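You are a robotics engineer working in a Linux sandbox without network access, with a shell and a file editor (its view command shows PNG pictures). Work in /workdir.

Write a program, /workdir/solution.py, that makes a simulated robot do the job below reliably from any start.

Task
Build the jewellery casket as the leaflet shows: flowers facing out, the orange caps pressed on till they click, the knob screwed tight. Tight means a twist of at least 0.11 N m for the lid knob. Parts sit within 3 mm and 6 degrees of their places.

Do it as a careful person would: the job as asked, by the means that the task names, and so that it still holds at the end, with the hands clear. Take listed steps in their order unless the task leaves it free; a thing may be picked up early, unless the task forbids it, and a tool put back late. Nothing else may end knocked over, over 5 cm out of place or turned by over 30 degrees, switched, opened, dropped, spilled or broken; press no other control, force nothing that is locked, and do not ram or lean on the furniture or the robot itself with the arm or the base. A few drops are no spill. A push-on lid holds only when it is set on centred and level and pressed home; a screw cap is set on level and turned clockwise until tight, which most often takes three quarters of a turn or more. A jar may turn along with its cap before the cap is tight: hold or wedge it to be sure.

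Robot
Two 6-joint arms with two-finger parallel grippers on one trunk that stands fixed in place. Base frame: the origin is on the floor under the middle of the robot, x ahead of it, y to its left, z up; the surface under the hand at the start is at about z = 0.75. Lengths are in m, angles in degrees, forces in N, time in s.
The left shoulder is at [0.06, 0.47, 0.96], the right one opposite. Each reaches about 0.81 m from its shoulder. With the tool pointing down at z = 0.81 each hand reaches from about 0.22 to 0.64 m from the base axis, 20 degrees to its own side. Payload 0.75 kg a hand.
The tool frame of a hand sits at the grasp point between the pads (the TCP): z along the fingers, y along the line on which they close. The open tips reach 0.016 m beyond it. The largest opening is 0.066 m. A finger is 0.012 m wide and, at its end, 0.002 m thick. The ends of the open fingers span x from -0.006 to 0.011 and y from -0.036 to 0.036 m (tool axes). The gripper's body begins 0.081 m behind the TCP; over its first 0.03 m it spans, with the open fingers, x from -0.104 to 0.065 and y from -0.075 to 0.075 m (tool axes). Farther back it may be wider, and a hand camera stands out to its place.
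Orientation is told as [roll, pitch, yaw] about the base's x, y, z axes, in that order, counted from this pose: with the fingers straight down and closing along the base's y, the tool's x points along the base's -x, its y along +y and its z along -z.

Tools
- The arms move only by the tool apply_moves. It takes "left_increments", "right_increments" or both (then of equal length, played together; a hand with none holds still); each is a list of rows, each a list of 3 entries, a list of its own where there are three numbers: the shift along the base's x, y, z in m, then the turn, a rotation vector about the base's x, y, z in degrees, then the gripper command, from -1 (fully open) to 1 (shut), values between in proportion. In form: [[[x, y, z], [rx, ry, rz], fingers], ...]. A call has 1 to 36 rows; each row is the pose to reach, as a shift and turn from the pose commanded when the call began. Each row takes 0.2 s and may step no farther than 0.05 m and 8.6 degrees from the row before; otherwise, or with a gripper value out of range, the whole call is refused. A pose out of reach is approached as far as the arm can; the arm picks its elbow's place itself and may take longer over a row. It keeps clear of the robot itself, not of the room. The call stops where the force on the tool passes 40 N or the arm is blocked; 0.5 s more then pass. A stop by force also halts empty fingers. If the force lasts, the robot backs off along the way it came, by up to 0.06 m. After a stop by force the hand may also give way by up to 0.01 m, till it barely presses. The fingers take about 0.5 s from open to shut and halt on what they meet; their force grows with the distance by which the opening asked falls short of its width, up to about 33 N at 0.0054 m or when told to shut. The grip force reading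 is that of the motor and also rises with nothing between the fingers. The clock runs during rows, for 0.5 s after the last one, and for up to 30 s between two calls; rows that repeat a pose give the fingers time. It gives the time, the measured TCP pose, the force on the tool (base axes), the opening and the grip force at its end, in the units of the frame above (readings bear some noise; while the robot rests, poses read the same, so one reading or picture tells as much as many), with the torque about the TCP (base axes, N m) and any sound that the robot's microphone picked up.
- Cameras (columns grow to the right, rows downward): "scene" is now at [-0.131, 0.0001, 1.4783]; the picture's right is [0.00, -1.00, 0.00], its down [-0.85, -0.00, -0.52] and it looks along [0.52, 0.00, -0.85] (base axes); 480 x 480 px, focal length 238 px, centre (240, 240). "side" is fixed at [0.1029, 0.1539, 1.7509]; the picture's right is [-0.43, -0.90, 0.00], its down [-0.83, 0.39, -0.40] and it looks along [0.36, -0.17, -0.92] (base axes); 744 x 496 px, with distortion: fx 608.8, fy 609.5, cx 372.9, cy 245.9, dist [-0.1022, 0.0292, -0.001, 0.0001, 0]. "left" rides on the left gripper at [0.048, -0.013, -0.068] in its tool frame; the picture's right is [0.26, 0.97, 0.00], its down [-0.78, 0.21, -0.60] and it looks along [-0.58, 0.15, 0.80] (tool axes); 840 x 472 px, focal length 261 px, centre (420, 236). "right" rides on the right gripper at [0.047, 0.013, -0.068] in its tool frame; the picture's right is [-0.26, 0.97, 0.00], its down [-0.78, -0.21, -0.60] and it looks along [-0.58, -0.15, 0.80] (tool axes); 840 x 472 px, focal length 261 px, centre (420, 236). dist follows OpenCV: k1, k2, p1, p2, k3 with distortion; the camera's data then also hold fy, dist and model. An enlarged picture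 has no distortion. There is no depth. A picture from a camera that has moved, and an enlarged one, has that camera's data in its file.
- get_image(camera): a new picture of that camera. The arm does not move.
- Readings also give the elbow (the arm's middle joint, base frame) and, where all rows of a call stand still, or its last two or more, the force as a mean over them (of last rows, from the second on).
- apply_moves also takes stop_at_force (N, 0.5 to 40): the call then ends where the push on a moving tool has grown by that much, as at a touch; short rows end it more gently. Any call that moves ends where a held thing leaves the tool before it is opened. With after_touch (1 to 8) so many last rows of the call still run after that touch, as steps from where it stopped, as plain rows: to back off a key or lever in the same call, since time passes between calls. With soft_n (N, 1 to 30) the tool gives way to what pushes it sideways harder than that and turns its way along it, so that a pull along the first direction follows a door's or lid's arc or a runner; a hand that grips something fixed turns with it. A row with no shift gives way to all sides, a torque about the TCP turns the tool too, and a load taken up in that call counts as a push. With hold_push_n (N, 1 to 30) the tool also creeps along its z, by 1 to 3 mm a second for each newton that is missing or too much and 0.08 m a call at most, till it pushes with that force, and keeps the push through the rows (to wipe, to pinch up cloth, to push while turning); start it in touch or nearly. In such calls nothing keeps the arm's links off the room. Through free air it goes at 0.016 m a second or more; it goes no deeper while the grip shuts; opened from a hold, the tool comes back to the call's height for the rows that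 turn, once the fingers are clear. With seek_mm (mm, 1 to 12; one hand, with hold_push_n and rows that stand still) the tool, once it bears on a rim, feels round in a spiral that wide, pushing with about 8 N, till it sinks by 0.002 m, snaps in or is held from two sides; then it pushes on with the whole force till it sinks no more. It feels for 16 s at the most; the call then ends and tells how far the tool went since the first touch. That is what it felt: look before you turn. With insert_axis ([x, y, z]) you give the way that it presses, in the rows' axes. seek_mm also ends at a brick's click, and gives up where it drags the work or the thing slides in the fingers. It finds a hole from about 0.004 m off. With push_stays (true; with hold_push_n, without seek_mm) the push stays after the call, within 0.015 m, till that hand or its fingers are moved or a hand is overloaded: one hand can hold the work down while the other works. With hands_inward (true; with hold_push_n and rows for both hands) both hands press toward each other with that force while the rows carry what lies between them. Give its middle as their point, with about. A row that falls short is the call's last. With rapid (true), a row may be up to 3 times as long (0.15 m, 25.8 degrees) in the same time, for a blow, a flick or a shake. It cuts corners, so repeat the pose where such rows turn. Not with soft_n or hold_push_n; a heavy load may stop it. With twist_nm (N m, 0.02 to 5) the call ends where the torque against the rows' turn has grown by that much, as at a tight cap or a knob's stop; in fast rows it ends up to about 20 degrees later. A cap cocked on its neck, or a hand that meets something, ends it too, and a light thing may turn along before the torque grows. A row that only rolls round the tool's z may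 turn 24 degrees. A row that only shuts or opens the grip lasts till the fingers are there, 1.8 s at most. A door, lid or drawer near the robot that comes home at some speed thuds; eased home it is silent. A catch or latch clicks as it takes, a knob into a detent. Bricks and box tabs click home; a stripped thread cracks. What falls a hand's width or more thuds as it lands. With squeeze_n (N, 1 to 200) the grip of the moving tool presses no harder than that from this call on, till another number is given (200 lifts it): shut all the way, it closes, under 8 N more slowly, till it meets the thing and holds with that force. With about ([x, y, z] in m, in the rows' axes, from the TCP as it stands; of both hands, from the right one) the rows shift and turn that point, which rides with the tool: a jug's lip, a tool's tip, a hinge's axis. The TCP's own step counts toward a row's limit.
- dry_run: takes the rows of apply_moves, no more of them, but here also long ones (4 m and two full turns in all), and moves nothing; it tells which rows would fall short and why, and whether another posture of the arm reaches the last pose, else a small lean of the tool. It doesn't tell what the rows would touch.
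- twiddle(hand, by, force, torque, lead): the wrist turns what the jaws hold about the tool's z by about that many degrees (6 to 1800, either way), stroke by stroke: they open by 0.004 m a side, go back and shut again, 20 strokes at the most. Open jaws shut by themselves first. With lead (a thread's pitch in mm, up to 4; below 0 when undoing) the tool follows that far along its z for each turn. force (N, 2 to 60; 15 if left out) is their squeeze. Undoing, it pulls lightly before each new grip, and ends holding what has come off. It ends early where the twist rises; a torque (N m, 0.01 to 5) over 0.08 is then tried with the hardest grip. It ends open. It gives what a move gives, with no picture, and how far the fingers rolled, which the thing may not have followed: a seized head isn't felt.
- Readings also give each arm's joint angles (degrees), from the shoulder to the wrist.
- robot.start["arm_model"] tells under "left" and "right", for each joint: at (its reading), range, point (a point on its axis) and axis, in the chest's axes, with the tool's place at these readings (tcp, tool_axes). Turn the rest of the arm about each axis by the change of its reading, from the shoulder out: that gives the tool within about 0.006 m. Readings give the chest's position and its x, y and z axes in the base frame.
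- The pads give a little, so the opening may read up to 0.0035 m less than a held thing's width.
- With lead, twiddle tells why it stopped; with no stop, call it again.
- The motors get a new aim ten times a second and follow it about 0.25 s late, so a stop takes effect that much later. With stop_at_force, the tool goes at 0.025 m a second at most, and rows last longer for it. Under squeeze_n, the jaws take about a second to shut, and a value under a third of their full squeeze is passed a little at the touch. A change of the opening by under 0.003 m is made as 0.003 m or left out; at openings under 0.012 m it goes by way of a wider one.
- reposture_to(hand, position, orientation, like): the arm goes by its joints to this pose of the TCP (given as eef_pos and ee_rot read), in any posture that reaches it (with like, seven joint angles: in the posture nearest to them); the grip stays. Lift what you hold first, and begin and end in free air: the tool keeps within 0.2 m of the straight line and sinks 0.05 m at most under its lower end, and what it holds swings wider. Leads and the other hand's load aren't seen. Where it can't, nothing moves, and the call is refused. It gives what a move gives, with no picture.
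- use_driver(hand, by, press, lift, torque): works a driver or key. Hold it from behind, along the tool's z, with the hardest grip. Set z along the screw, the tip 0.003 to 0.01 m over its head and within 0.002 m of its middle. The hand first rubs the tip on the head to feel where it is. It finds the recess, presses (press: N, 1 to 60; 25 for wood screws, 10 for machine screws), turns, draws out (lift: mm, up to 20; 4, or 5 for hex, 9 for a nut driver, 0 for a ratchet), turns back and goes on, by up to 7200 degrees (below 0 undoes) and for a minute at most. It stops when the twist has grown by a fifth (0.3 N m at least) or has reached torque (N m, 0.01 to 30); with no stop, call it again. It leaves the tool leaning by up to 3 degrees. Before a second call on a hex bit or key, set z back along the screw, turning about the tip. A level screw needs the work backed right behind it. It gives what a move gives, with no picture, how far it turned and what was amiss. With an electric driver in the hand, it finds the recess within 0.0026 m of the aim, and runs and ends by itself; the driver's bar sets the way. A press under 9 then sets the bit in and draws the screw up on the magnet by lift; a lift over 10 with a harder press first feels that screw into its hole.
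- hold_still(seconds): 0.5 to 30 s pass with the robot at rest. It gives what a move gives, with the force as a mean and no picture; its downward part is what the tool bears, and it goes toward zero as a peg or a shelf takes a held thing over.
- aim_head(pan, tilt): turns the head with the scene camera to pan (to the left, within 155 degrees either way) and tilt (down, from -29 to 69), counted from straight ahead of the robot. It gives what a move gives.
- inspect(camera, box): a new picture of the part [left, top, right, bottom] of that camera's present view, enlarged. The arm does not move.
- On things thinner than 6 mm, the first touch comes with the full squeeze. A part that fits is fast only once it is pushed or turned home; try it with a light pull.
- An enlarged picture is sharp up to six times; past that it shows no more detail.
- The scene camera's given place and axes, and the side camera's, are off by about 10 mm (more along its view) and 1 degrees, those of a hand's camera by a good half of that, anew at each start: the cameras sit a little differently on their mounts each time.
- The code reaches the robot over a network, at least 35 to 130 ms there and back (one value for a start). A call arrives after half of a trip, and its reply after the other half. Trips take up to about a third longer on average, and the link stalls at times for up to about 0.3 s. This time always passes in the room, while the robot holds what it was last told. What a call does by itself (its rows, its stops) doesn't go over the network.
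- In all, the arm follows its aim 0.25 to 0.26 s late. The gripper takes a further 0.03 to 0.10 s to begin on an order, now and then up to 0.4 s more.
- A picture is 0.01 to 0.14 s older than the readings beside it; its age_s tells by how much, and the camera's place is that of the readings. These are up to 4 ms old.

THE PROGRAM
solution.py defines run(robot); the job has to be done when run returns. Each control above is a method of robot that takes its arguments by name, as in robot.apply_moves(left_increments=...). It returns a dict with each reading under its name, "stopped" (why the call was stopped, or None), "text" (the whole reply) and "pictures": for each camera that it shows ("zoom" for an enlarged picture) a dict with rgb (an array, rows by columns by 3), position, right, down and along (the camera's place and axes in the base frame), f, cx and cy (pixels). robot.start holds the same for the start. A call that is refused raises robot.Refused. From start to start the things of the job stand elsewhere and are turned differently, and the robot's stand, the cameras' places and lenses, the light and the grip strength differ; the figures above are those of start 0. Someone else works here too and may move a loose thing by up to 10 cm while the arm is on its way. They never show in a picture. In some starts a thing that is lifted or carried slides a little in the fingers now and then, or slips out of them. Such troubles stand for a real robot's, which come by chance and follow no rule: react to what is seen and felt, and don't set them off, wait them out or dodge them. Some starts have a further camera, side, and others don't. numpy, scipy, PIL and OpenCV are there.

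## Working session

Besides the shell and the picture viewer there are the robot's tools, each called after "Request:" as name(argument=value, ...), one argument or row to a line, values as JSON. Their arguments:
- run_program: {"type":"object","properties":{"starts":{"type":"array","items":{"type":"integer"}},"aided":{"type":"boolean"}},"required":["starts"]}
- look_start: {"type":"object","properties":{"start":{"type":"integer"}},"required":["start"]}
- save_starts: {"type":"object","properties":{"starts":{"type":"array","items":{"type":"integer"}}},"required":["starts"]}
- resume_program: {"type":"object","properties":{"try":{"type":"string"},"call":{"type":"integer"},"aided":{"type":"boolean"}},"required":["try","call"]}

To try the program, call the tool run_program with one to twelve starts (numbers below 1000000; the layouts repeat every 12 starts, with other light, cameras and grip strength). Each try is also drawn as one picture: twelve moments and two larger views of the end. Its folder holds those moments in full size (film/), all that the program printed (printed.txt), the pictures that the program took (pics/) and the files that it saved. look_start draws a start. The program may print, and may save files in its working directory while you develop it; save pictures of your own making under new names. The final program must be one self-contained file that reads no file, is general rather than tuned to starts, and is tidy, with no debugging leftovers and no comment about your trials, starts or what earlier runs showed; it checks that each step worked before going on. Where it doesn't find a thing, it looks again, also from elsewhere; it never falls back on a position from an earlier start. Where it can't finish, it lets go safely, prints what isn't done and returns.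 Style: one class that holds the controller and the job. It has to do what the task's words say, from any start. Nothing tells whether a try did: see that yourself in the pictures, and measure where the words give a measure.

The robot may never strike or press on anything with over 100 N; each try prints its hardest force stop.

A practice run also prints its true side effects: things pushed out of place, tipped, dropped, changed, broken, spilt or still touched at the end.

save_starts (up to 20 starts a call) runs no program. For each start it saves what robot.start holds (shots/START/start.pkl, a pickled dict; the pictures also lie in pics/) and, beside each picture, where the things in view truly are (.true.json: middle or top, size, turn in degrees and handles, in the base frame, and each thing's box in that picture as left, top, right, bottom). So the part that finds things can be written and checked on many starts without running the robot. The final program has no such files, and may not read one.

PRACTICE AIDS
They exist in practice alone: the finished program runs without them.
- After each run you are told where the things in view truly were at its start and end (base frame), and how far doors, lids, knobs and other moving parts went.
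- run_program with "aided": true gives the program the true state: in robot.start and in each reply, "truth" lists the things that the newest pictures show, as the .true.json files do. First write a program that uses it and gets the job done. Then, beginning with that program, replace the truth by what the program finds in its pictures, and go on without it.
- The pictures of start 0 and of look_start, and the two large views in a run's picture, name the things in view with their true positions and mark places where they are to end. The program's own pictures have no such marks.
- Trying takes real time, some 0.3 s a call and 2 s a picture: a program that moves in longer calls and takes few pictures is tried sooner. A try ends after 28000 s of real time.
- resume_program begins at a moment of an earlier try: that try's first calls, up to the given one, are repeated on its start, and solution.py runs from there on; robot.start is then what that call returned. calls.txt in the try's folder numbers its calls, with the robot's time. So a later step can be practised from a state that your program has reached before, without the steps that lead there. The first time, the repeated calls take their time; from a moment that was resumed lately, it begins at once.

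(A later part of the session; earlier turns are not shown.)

```bash
cd /workdir; ls; ls dev dev/src; wc -l dev/src/*
```

```text
dev
pics
runs
shots
solution.py
start0
dev:
__pycache__
build.py
casket.py
dbg.py
fing.py
fing2.py
geo.py
gfit.py
jdata.py
jfit.py
jfit2.py
jk.py
kin0.py
lib0.py
ll.py
off.py
raw.py
sheet.py
show.py
sl.py
src
src_ctx4
sysid.py
sysid2.py
sysid3.py
t1.py
t10.py
t11.py
t12.py
t13.py
t14.py
t15.py
t16.py
t17.py
t18.py
t19.py
t2.py
t20.py
t21.py
t22.py
t23.py
t24.py
t3.py
t4.py
t5.py
t6.py
t7.py
t8.py
t9.py
vis.py

dev/src:
a_shapes.py
b_parts.py
c_vision.py
d_job.py
  129 dev/src/a_shapes.py
  198 dev/src/b_parts.py
  213 dev/src/c_vision.py
 1001 dev/src/d_job.py
 1541 total
```

```bash
cd /workdir/dev; cat dbg.py; cat sl.py; cat build.py; cat off.py
```

```text
"""Development harness: logs everything the builder does."""
import sys, os, pickle, time, traceback, copy, shutil
import casket
from casket import *
np.set_printoptions(precision=2, suppress=True, linewidth=220)

def strip(reply, pics=False):
    return {k: v for k, v in reply.items() if pics or k not in ('pictures', 'arm_model')}

class Proxy:
    def __init__(self, robot, log, first=0):
        self._r, self.start, self.Refused, self.n, self.log = robot, robot.start, robot.Refused, first, log
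        self.clock = 0; self.truth = robot.start.get('truth'); self.last = None; self.calls = open('calls.pkl', 'ab')
    def __getattr__(self, name):
        def call(**kw):
            t0 = time.time()
            try: r = getattr(self._r, name)(**kw)
            except self.Refused as e:
                self.log('REFUSED', name, e); raise
            self.n += 1; self.last = r; r['wall'] = (t0, time.time(), time.process_time())
            self.clock = r.get('clock', self.clock)
            if r.get('truth'): self.truth = r['truth']
            pickle.dump((self.n, name, kw, strip(r)), self.calls); self.calls.flush()
            if r.get('stopped'): self.log('STOPPED', name, r['stopped'])
            for line in r.get('text', '').split('\n'):
                if 'sound' in line.lower() or 'hear' in line.lower(): self.log('SOUND', line)
            return r
        return call

def draw(v, found, path, title='', image=None):
    im = (np.clip((v.image if image is None else image) / 255, 0, 1) ** 0.8 * 255).astype(np.uint8).copy()
    m = found.marks
    if len(m.points):
        uv = project(v, m.points) + (m.normals * m.shift[:, None] if hasattr(m, 'shift') else 0)
        for i, p in enumerate(uv):
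            cv2.circle(im, tuple(np.round(p * 16).astype(int)), 14, (0, 255, 0) if hasattr(m, 'trust') and m.trust[i] > .2 else (255, 0, 255), -1, cv2.LINE_AA, 4)
    cv2.putText(im, title, (4, 14), cv2.FONT_HERSHEY_SIMPLEX, 0.45, (255, 255, 0), 1, cv2.LINE_AA)
    if path: cv2.imwrite(path, im[..., ::-1], [cv2.IMWRITE_JPEG_QUALITY, 90])
    return im

def state(b):
    return {k: v for k, v in vars(b).items() if k not in ('robot', 'file', 'depth') and not callable(v)}

def patch(b):
    if not hasattr(b, 'heard'):
        b.heard = ''
        for a in b.arms: a.trim[:] = 0

def relink(b):
    for t in b.things: t.kind = KINDS.get(t.kind.name, t.kind)

def fmt(x):
    if isinstance(x, np.ndarray): return 'T' + str(twist(x)) if x.shape == (4, 4) else str(x) if x.size < 10 else f'<{x.shape}>'
    if isinstance(x, Bag):
        if hasattr(x, 'kind'): return x.kind.name
        if hasattr(x, 'name'): return x.name
        if hasattr(x, 'image'): return 'view'
        return '{' + ' '.join(f'{k}={fmt(v)}' for k, v in vars(x).items()) + '}'
    if isinstance(x, (list, tuple)): return '[' + ','.join(fmt(v) for v in x) + ']' if len(x) < 7 else f'<{len(x)}>'
    if isinstance(x, (float, np.floating)): return f'{x:.2f}'
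    if callable(x): return 'fn'
    return str(x)

class Debug(CasketBuilder):
    depth = 0
    def __init__(self, robot, resume=None):
        self.file = open('log.txt', 'a')
        for d in ('fits', 'looks', 'cp'): os.makedirs(d, exist_ok=True)
        shutil.copy(casket.__file__, 'casket_used.py')
        if resume:
            self.robot = Proxy(robot, self.log, resume[1])
            vars(self).update(pickle.load(open(f'/workdir/runs/{resume[0]}/cp/{resume[1]}.pkl', 'rb'))); relink(self); patch(self)
        else:
            super().__init__(Proxy(robot, self.log))
    def log(self, *a):
        print(f'{self.robot.n:4d} {self.robot.clock:6.1f}', ' ' * self.depth, *[fmt(x) for x in a], file=self.file, flush=True)
    def checkpoint(self):
        pickle.dump(state(self), open(f'cp/{self.robot.n}.pkl', 'wb')); self.log('CHECKPOINT', self.robot.n)
    def picture(self, camera, region=None):
        v = super().picture(camera, region); self.nfit = 0
        pickle.dump(dict(state=state(self), camera=camera, region=region, reply=self.robot.last, truth=self.robot.truth), open(f'looks/{self.robot.n}.pkl', 'wb'))
        return v
    def fit(self, view, solids, T, cov, others, *a, **k):
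        t0 = time.process_time()
        f = super().fit(view, solids, T, cov, others, *a, **k)
        view.nfit = self.nfit = getattr(self, 'nfit', 0) + 1
        txt = f'share {f.share:.2f} n {f.count} d {twist(inv(T) @ f.T)} sd {np.sqrt(np.diag(f.cov))}'
        draw(view, f, f'fits/{self.robot.n}_{view.nfit}.jpg', f'{self.robot.n}_{view.nfit} ' + txt)
        self.log(f'fit{view.nfit}', txt)
        return f
    def look(self, arm, *a, **k):
        v = super().look(arm, *a, **k)
        self.log('look', arm.name, v.located, 'site', self.belief[:4], 'frame', self.belief[4:7], 'off', self.belief[arm.slots])
        return v
    def play(self, arm, path, *a, **k):
        q0 = self.joints(arm)
        r = super().play(arm, path, *a, **k)
        want, now = self.base(arm) @ chain(path[-1])[6], self.tool(arm)
        H = arm.load.T if arm.load else np.eye(4)
        self.log(f'play {len(path)}', 'at', (now @ H)[:3, 3], 'miss', (now @ H)[:3, 3] - (want @ H)[:3, 3], twist(now @ inv(want))[3:], 'dq', self.joints(arm) - path[-1],
                 'F', np.array(r[arm.name + '_ft_force']).round(0), f'gap {arm.gap:.1f}')
        return r
    def truths(self):
        site = inv(pose(self.belief[:3], self.belief[3] * Z))
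        return [(t['name'], carry(site, np.array(t['centre']) * 1000), t.get('yaw'), t.get('tilt')) for t in self.robot.truth or []]

def traced(name, before=None):
    def wrap(self, *a, **k):
        if before: before(self)
        self.log('>', name, *a, *[f'{n}={fmt(v)}' for n, v in k.items()]); self.depth += 1
        try: r = getattr(CasketBuilder, name)(self, *a, **k)
        finally: self.depth -= 1
        if r is not None and not isinstance(r, dict): self.log('<', name, r)
        return r
    setattr(Debug, name, wrap)

QUIET = 'sweeps read base joints tool frame place solids resting scenery as_view picture fit look play move angles bulk grip_costs spots holds register steer park strain stances loose free_seats host target check_grip plan measure restart visit grip travel'.split()
SAVE = 'fit_part pick slide_in set_down press_on lay_in set_on tighten survey'.split()
for name, f in list(vars(CasketBuilder).items()):
    if callable(f) and not name.startswith('_') and name not in QUIET and not isinstance(f, staticmethod):
        traced(name, (lambda s: s.checkpoint()) if name in SAVE else None)

def main(robot, job, resume=None):
    b = Debug(robot, resume)
    try: job(b)
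    except Exception:
        b.log(traceback.format_exc()); print(traceback.format_exc()[-120:])
    b.checkpoint()
import sys,glob,re
for r in sys.argv[1].split(','):
  for run in sorted(glob.glob(f'/workdir/runs/{r}*')):
    L=open(run+'/log.txt').read().split('\n'); out=[]; print('==',run[14:])
    for l in L:
        m=re.match(r'\s*(\d+)\s+([\d.]+)\s+(.*)',l)
        if not m:
            if 'Error' in l or 'Unfinished' in l or 'Setback' in l: out.append('\n!! '+l.strip()[:150])
            continue
        n,t,x=m.groups(); w=x.split()
        if x.startswith('> fit_part'): out.append(f'\n[{n} {float(t):.0f}s] '+' '.join(w[2:4] if w[2] in('long','short') else w[2:3])+':')
        elif x.startswith('> pick'): out.append(f'pick@{n}'+re.search(r'arm=(\w)',x).group(1))
        elif x.startswith('< pick False'): out.append('replan')
        elif re.match(r'> (set_down|enter|examine|survey|press_on|screw_on|lay_in|slide_in|seek|recover|stroke|tamp)',x): out.append(w[1]+'@'+n)
        elif x.startswith('> sway'): out.append('~')
        elif x.startswith('< lower False'): out.append('STUCK@'+n)
        elif x.startswith('< seated'): out.append(x[2:]+'@'+n)
        elif re.match('STOPPED|SOUND|REFUSED|SETBACK|NOTE',x): out.append(f'<{n} {x[:90]}>')
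        elif x.startswith('fit') and len(sys.argv)>2 and float(w[2])<float(sys.argv[2]): out.append(f'(fit {n}_{w[0][3:]} {w[2]})')
    print(' '.join(out).replace('~ ~','~~').replace('~ ~','~~'))
import glob
src=''.join(open(f).read() for f in sorted(glob.glob('/workdir/dev/src/*.py')))
open('/workdir/dev/casket.py','w').write(src)
"""Offline helpers: rebuild the builder at a logged picture."""
import sys,glob,pickle
from dbg import *
class Fake:
    class Refused(Exception): pass
    def __init__(s,d): s.d=d; s.n=0; s.clock=0; s.truth=d['truth']
    def get_image(s,**k): return s.d['reply']
    inspect=get_image
    def hold_still(s,**k): return None
def rundir(r): return glob.glob(f'/workdir/runs/{r}*')[0]
def pics(r): return sorted(int(os.path.basename(f)[:-4]) for f in glob.glob(rundir(r)+'/looks/*.pkl'))
def load(r,n,cls=CasketBuilder):
    d=pickle.load(open(f'{rundir(r)}/looks/{n}.pkl','rb'))
    b=cls.__new__(cls); vars(b).update(d['state']); b.robot=Fake(d); relink(b); b.read=lambda r: r
    return b,d
def armof(b,d): return {a.name:a for a in b.arms}.get(d['camera'])
def sheet(ims,cols=2,sc=1):
    ims=[cv2.resize(i,None,fx=sc,fy=sc,interpolation=cv2.INTER_CUBIC if sc>1 else cv2.INTER_AREA) for i in ims]
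    h=max(i.shape[0] for i in ims);w=max(i.shape[1] for i in ims)
    W=np.zeros((h*((len(ims)+cols-1)//cols),w*cols,3),np.uint8)
    for k,i in enumerate(ims): W[k//cols*h:k//cols*h+i.shape[0],k%cols*w:k%cols*w+i.shape[1]]=i
    cv2.imwrite('/tmp/s.png',W[...,::-1])
import json
def layout(n):
    """true things of a layout in board axes"""
    tr={}
    for f in glob.glob(f'/workdir/shots/{n%12}/pics/*.true.json'):
        for x in json.load(open(f))['things']: tr[(x['name'],tuple(x['centre']))]=x
    t=list(tr.values()); F=[np.array(x['centre']) for x in t if x['name']=='casket frame'][0]*1e3; F[2]=758
    return F,[(x['name'],np.array(x['centre'])*1e3-F,x['yaw']+90,x['tilt']) for x in t]
```

```bash
cd /workdir/dev; cat src/a_shapes.py src/b_parts.py
```

```text
"""Builds the jewellery casket with two soft arms, guided by models of the parts that are fitted to the pictures.

Lengths are in mm and angles in degrees. Poses are 4 x 4 matrices; unless said otherwise they are in the board's axes,
whose origin lies on the board under the middle of the jig, with y along the board and z up.
"""
from contextlib import suppress
from itertools import groupby, product
from types import SimpleNamespace as Bag

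import cv2
import numpy as np
from scipy.spatial.transform import Rotation

GREY, WALNUT, WOOD, BLUE, GREEN = (140, 142, 140), (102, 76, 60), (180, 155, 116), (70, 62, 140), (75, 150, 90)
RED, ORANGE, YELLOW, BRASS, BLACK = (195, 35, 50), (225, 80, 45), (215, 200, 55), (130, 105, 40), (42, 42, 42)
OPPONENT = np.array([[0.15, 0.15, 0.15], [1, -1, 0], [0, 0.8, -0.8]], np.float32)
X, Y, Z = np.eye(3)
DOWN = np.diag([-1.0, 1, -1, 1])


# Poses

def pose(place=(0, 0, 0), turn=(0, 0, 0)):
    T = np.eye(4)
    T[:3, :3], T[:3, 3] = cv2.Rodrigues(np.radians(np.array(turn, float)))[0], place
    return T


def axes(place, x, z):
    return np.vstack([np.column_stack([x, np.cross(z, x), z, place]), [0, 0, 0, 1]])


def inv(T):
    return np.linalg.inv(T)


def twist(T):
    return np.r_[T[:3, 3], Rotation.from_matrix(T[:3, :3]).as_rotvec(degrees=True)]


def untwist(t):
    return pose(t[:3], t[3:])


def carry(T, points):
    return np.asarray(points) @ T[:3, :3].T + T[:3, 3]


def about(point, turn):
    return pose(point) @ pose(turn=turn) @ pose(-np.asarray(point))


def along(place, axis):
    """A pose whose z is the axis and whose y is level."""
    return pose(place, Z * np.degrees(np.arctan2(axis[1], axis[0]))) @ pose(turn=Y * np.degrees(np.arccos(np.clip(axis[2], -1, 1))))


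def blend(A, B, share):
    return pose((B - A)[:3, 3] * share) @ A @ pose(turn=twist(inv(A) @ B)[3:] * share)


def steps(A, B, shift, turn):
    """How many steps of so much shift and turn lead from one pose to another."""
    return int(np.ceil(max(np.linalg.norm((B - A)[:3, 3]) / shift, np.linalg.norm(twist(inv(A) @ B)[3:]) / turn, 1)))


def between(A, B, shift, turn):
    count = steps(A, B, shift, turn)
    return [blend(A, B, k / count) for k in range(1, count + 1)]


def spread(shift, turn, T=np.eye(4)):
    """The covariance of a body's twist that is unsure by so much along and about the axes of T (a pose in the body)."""
    R, (x, y, z) = T[:3, :3], T[:3, 3]
    lever = np.radians([[0, -z, y], [z, 0, -x], [-y, x, 0]]) @ R
    A = np.block([[R, lever], [np.zeros((3, 3)), R]])
    return A @ np.diag(np.r_[np.ones(3) * shift, np.ones(3) * turn] ** 2) @ A.T


def unit(v):
    return v / np.maximum(np.linalg.norm(v, axis=-1, keepdims=True), 1e-12)


# Convex solids

def loft(rings, colour, doubt, bevel=0.4, smooth=False, paint=None):
    """A convex solid through rings of corners. Its edges lie within doubt of the real ones."""
    rings = np.asarray(rings, float)
    m, n = rings.shape[:2]
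    corners, ahead = rings.reshape(-1, 3), np.roll(rings, -1, 1)
    normals = np.vstack([np.cross(ahead[1:] - rings[:-1], rings[1:] - ahead[:-1]).reshape(-1, 3), np.cross(rings, ahead).sum(1)[[0, -1]]])
    anchors = np.vstack([corners[:-n], corners[[0, -1]]])
    normals = unit(normals) * np.sign(((anchors - corners.mean(0)) * normals).sum(1))[:, None]
    i = np.arange(m * n)
    j = i - i % n + (i + 1) % n
    sides = (m - 1) * n
    edges = np.vstack([np.c_[i, j, np.where(i < n, sides, i - n), np.where(i < sides, i, sides + 1)], np.c_[j, j + n, i, j][:sides]])
    colours = np.tile(np.array(colour, float), (len(normals), 1))
    for face, tint in (paint or {}).items():
        colours[face] = tint
    return Bag(corners=corners, normals=normals, offsets=(normals * anchors).sum(1), edges=edges, colours=colours,
               doubt=doubt, bevel=0 if smooth else bevel, smooth=smooth)


def box(xs, ys, zs, colour, doubt, **more):
    (x0, x1), (y0, y1) = sorted(xs), sorted(ys)
    return loft([[(x0, y1, z), (x0, y0, z), (x1, y0, z), (x1, y1, z)] for z in zs], colour, doubt, **more)


def lathe(profile, colour, doubt, sides=20, **more):
    angles = np.arange(sides) * 2 * np.pi / sides
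    return loft([[(r * np.cos(a), r * np.sin(a), z) for a in angles] for r, z in profile], colour, doubt, smooth=True, **more)


def moved(solids, T):
    out = []
    for s in solids:
        normals = s.normals @ T[:3, :3].T
        out.append(Bag(**{**vars(s), 'corners': carry(T, s.corners), 'normals': normals, 'offsets': s.offsets + normals @ T[:3, 3]}))
    return out


def clearance(balls, solids):
    """The least distance between balls (x, y, z, radius) and solids, or somewhat less."""
    normals, offsets = np.vstack([s.normals for s in solids]), np.concatenate([s.offsets for s in solids])
    firsts = np.cumsum([0] + [len(s.offsets) for s in solids[:-1]])
    return (np.maximum.reduceat(balls[:, :3] @ normals.T - offsets, firsts, 1).min(1) - balls[:, 3]).min()


# The kit. A plate's axes start at the middle of its lower edge, with y along it and its flowers toward -x.

FLOOR, RAIL, CROSS, SHELF, RIM, TABLE = 10, 15, 31, 52, 61, -8
WOOD_TINT, TIGHT = (38, 12, 0.2), 0.25
CORNERS = [(50, -75), (50, 75), (-50, 75), (-50, -75)]


def frame_solids():
    solids = [box((-62, 62), (-87, 87), (0, FLOOR), WALNUT, 0.1, bevel=1.6)]
    for corner in CORNERS:
        sx, sy = np.sign(corner)
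        for xs, ys in (((46, 58), (71, 83)), ((42, 47), (67, 72)), ((53, 58), (67, 71)), ((42, 46), (78, 83))):
            solids.append(box(sx * np.array(xs), sy * np.array(ys), (FLOOR, RIM), WALNUT, 0.1))
        solids += moved([lathe([(2.55, RIM), (2.55, 66.7), (1.5, 68.8)], WOOD, 0.1, 12)], pose((*corner, 0)))
    return solids + [box((3 * s, 7 * s), ys, (FLOOR, RAIL), WALNUT, 0.1) for s in (-1, 1) for ys in ((-62, -34), (-16, 16), (34, 62))]


def board_solids():
    strips = [((63.5 * s, 69.8 * s), (-20, 20), (0, 4.5)) for s in (-1, 1)] + [((-20, 20), (88.5 * s, 94.8 * s), (0, 4.5)) for s in (-1, 1)]
    strips += [((x + 3 * s, x + 9 * s), (y - 35, y + 35), (0, 9.6)) for _, x, y in RACKS for s in (-1, 1)]
    strips += [((-172, -93), (y - 4, y + 4), (0, 10)) for y in (183, 267)]
    return [box((-200, 110), (-370, 370), (TABLE, 0), GREY, 1)] + [box(*strip, WOOD, 0.5) for strip in strips]


def pinch(point, bite, yaw, lean):
    """The tool's pose that has the point between its pads, bite from their tips; it leans so that its camera is on top."""
    return pose(point, Z * yaw) @ pose(turn=Y * lean) @ DOWN @ pose((-3.2, 0, bite - 16.5))


def make_kind(name, style, solids, balls, width, grips, seats, tint, spins=(0,), tilts=(), host=None, **more):
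    """grips: tool poses with their costs; spins: turns about z that leave the part the same; tilts: how else it may be put down."""
    corners = np.vstack([s.corners for s in solids])
    return Bag(name=name, style=style, solids=solids, balls=np.array(balls), width=width, seats=seats, tint=tint, tilts=tilts, host=host,
               corners=corners, half=corners[:, 1].max(), height=corners[:, 2].max(), costs=np.tile([cost for _, cost in grips], len(spins)),
               grips=np.array([pose(turn=Z * spin) @ G for spin in spins for G, _ in grips]), classes=np.tile(range(len(grips)), len(spins)), **more)


def plate(name, pieces, holds, seats, face=WOOD, tint=WOOD_TINT, host=None):
    """A plate is held by its upper edge; one that lies flat is taken across its width and stood on its end first."""
    solids = [box((-2.5, 2.5), ys, zs, WOOD, 0.1, paint={0: face}) for ys, zs in pieces]
    half, height = np.max(pieces, (0, 2))
    grips = [(pinch((0, y, height - depth), 0, yaw, lean), (lean / 30) ** 2 + (y / 40) ** 2 + (17 - depth) / 6)
             for yaw, lean, y, depth in product((-90, 90), range(-55, 56, 5), holds, (17, 11))]
    grips += [(pose((0, y, height / 2), Y * side) @ pinch(Z * (4.9 * np.sin(np.radians(abs(lean))) - 3), 0, yaw, lean), (lean / 45) ** 2 + (y / 30) ** 2)
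              for side, yaw, lean, y in product((-90, 90), (-90, 90), range(-30, 61, 15), holds)]
    balls = [(0, y, z, 2.5) for y in np.linspace(2.5 - half, half - 2.5, 15) for z in (2.5, height / 2, height - 2.5)]
    return make_kind(name, 'plate', solids, balls, 5, grips, seats, tint, tilts=[90 * X, -90 * X, 90 * Y, -90 * Y], host=host, painted=face != WOOD)


def barrel(name, profile, colour, tint, bore, pin, bite, seats, host=None):
    radius, middle = profile[1][0], profile[-1][1] / 2
    grips = [(pinch((0, 0, middle), bite, 0, lean), ((lean - 5) / 35) ** 2) for lean in range(-150, 151, 10)]
    return make_kind(name, 'barrel', [lathe(profile, colour, 0.12, 24)], [(0, 0, middle, radius + 1)], 2 * radius, grips, seats, tint,
                     range(0, 360, 15), [10 * Y, 90 * Y, 100 * Y], host, bore=bore, pin=pin, rim=profile[0][0])


def lid():
    ring = [(46.5, 59.5), (34.5, 71.5), (-34.5, 71.5), (-46.5, 59.5), (-46.5, -59.5), (-34.5, -71.5), (34.5, -71.5), (46.5, -59.5)]
    solids = [loft([[(x, y, z) for x, y in ring] for z in (0, 5)], RED, 0.1), lathe([(7.5, 5), (7.5, 17)], RED, 0.2, paint={-1: BRASS}),
              lathe([(3, 17), (3, 23.2), (2.1, 24)], BRASS, 0.3, 10)]
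    grips = [(pinch((0, 0, 10), 0, yaw, lean), ((lean - 10) / 30) ** 2) for yaw in range(0, 360, 10) for lean in range(-40, 46, 5)]
    balls = [(x, y, 4, 4) for x in np.linspace(-42, 42, 7) for y in np.linspace(-67, 67, 11)]
    return make_kind('lid', 'lid', solids, balls, 15, grips, [pose((0, 0, SHELF))], (-5, 9, 0.45))


RACKS = [('long panel', 15, 225), ('long panel', 70, 225), ('short panel', 10, -175), ('short panel', 70, -175),
         ('long divider', -40, 225), ('short divider', 10, -300), ('short divider', 70, -300)]
KINDS = {kind.name: kind for kind in (
    plate('long panel', [((-70.4, 70.4), (0, 50.8))], range(-48, 49, 12),
          [pose((50, 0, FLOOR), 180 * Z), pose((-50, 0, FLOOR))], BLUE, (242, 22, 0.25)),
    plate('short panel', [((-45.4, 45.4), (0, 50.8))], range(-27, 28, 9),
          [pose((0, 75, FLOOR), -90 * Z), pose((0, -75, FLOOR), 90 * Z)], GREEN, (128, 28, 0.25)),
    plate('long divider', [((-71.5, 71.5), (0, 21))] + [(ys, (21, 41.8)) for ys in ((-71.5, -28), (-22, 22), (28, 71.5))],
          (-45, -8, 0, 8, 45), [pose((0, 0, FLOOR))]),
    plate('short divider', [((-46.4, 46.4), (21, 41.8)), ((-46.4, -3), (0, 21)), ((3, 46.4), (0, 21))],
          (-30, -25, -20, -15, 15, 20, 25, 30), [pose((0, 25, FLOOR), 90 * Z), pose((0, -25, FLOOR), 90 * Z)], host='long divider'),
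    barrel('cap', [(5.6, 0), (7.82, 5.5), (7.82, 13.1), (5.9, 18)], ORANGE, (11, 9, 0.5), 2.6, 8, 3,
           [pose((x, y, RIM)) for x, y in CORNERS]),
    lid(),
    barrel('knob', [(6.5, 0), (12.65, 7.2), (12.65, 17), (9.8, 22)], YELLOW, (57, 13, 0.35), 3.1, 7, 3.5,
           [pose((0, 0, SHELF + 17))], host='lid'))}
FRAME, BOARD = frame_solids(), board_solids()
SURROUNDINGS = [box((-260, 600), (-900, 900), (-100, TABLE), GREY, 9),
                loft([[(105, y, TABLE), (400, y, TABLE), (400, y, 260), (300, y, 260)] for y in (-165, 225)], GREY, 9),
                box((180, 600), (-900, 900), (TABLE, 70), GREY, 9)]


# The robot. Joint angles run from the waist to the wrist's roll, each counted about +z or +y of the upright arm.

JOINTS = [(Z, (0, 0, 0)), (Y, (59.55, 0, 300)), (Y, (0, 0, 300)), (Z, (0, 0, 0)), (Y, (0, 0, 0)), (Z, (0, 0, 199.8))]
STIFFNESS = np.radians([100, 265, 400, 65, 180, 60]) * 1000
FRICTION = np.array([0.14, 0.53, 0.13, 0.08, 0.17, 0.12])
OPEN, SHUT, PADS = 66, 0, pose((3, 0, 13))


def chain(q):
    """The poses of the six joints and of the tool, from the shoulder."""
    T, poses = np.eye(4), []
    for angle, (axis, link) in zip(q, JOINTS):
        poses.append(T @ pose(turn=axis * angle))
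        T = poses[-1].copy()
        T[:3, 3] += T[:3, :3] @ link
    return poses + [T]


def solve(T):
    """The joint angles for tool poses from the shoulder, and how far the wrist has to reach."""
    x, y, z = np.moveaxis(T[..., :3, 3] - 199.8 * T[..., :3, 2], -1, 0)
    upper, kink = np.hypot(59.55, 300), np.arctan2(59.55, 300)
    waist, reach = np.arctan2(y, x), np.sqrt(x * x + y * y + z * z)
    bend = np.arccos(np.clip((reach ** 2 - upper ** 2 - 300 ** 2) / (600 * upper), -1, 1))
    shoulder = np.arctan2(np.hypot(x, y), z) - np.arctan2(300 * np.sin(bend), upper + 300 * np.cos(bend)) - kink
    c, s, cw, sw = (f(a)[..., None] for a in (shoulder + bend + kink, waist) for f in (np.cos, np.sin))
    out, across, up = cw * T[..., 0, :] + sw * T[..., 1, :], cw * T[..., 1, :] - sw * T[..., 0, :], T[..., 2, :]
    under, ahead = c * out - s * up, s * out + c * up
    wrist = np.arctan2(across[..., 2], under[..., 2]), np.arccos(np.clip(ahead[..., 2], -1, 1)), np.arctan2(ahead[..., 1], -ahead[..., 0])
    return np.degrees(np.stack([waist, shoulder, bend + kink, *wrist], -1)), reach


def strain(T, offsets):
    """How ill tool poses from the shoulder suit an arm whose joints are off by so much; infinite where it cannot work in them."""
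    q, reach = solve(T)
    q = q - offsets
    cost = (np.maximum(reach - 540, 0) / 30) ** 2 + (np.maximum(40 - q[..., 4], 0) / 15) ** 2 + (q[..., 3] / 120) ** 2
    able = (reach < 599) & (reach > 200) & (np.abs(q - [0, -5, 90, 0, 68, 0]) < [120, 73.5, 90, 130, 53, 167]).all(-1)
    return np.where(able, cost + (q[..., 5] / 250) ** 2, np.inf)


def levers(poses, point):
    """The torque on each joint for each newton at the point."""
    joints = np.array(poses[:6])
    return np.cross([T[:3, :3] @ axis for T, (axis, _) in zip(poses, JOINTS)], point - joints[:, :3, 3])


def sag(q):
    """How far the joints give under the arm's own weight."""
    poses, torque = chain(q), np.zeros(6)
    for joint, point, weight in ((1, (30, 0, 150), 14), (2, (0, 0, 150), 3.3), (5, (-8, 0, 85), 8)):
        torque[:joint + 1] -= levers(poses, carry(poses[joint], point))[:joint + 1, 2] * weight
    return torque / STIFFNESS


def finger_solids(gap):
    """The fingers' wedges and rounded knuckles, then their carriages, in the tool's axes."""
    wedge = [(8.1, 16.5), (21.1, -48), (-25.1, -48), (-1.7, 16.5)]
    knuckle = [(16.75 + 10.3 * np.cos(a), -48.75 + 10.3 * np.sin(a)) for a in np.arange(16) * np.pi / 8]
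    shapes = [(wedge, ((0, 0.101), (1.9, 0.439)), 0.2), (knuckle, ((7.5, 0), (26.85, 0)), 0.4),
              ([(19, -48), (19, -81), (-22, -81), (-26, -48)], ((7, 0), (27, 0)), 1)]
    return [loft([[(x, side * (gap / 2 + y + slope * (16.5 - z)), z) for x, z in shape] for y, slope in faces], BLACK, doubt, bevel=0)
            for shape, faces, doubt in shapes for side in (-1, 1)]


def hand_balls(gap, lens):
    """Balls that fill the hand, in the tool's axes."""
    balls = [(*(lens + [5, 0, -7]), 17), (-12, 0, -112, 34), (0, 0, -160, 38), (0, 0, -200, 48)]
    balls += [(x, y, -90, 15) for x in (-8, 16) for y in range(-65, 66, 26)] + [(x, y, z, 19) for x, z in ((-97, -108), (-75, -117)) for y in (-9, 9)]
    for side in (-1, 1):
        balls.append((0, side * (gap / 2 + 17), -66, 25))
        for back in (1, 5, 10, 16, 24, 33, 43, 54, 65):
            r = 0.95 + 0.17 * back
            balls += [(x, side * (gap / 2 + 0.1 * back + r), 16.5 - back, r) for x in np.linspace(r - 1.7 - 0.37 * back, 8.1 + 0.28 * back - r, 3)]
    return np.array(balls)


def carry_balls(T, balls):
    return np.c_[carry(T, balls[:, :3]), balls[:, 3]]


def ease(t):
    t = np.clip(t, 0, 1)
    return t * t * (3 - 2 * t)


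def lifted(T, height):
    return pose(height * Z) @ T


def grounded(kind, T):
    """The pose raised or lowered until the part touches the board."""
    return lifted(T, -carry(T, kind.corners)[:, 2].min())


def girth(kind, grip):
    """How thick a part is between the fingers."""
    return kind.height if kind.style == 'plate' and abs(grip[2, 1]) > 0.5 else kind.width


def least(groups, values, count):
    out = np.full(count, np.inf)
    np.minimum.at(out, groups, values)
    return out


def stage(T, point=(0, 0, 0), ways=(X,), pivot=None):
    """A step of an insertion: the part's pose, the point on it that is watched, and how that is worked to and fro if it sticks."""
    return Bag(T=T, point=np.array(point, float), ways=ways, pivot=pivot)
```

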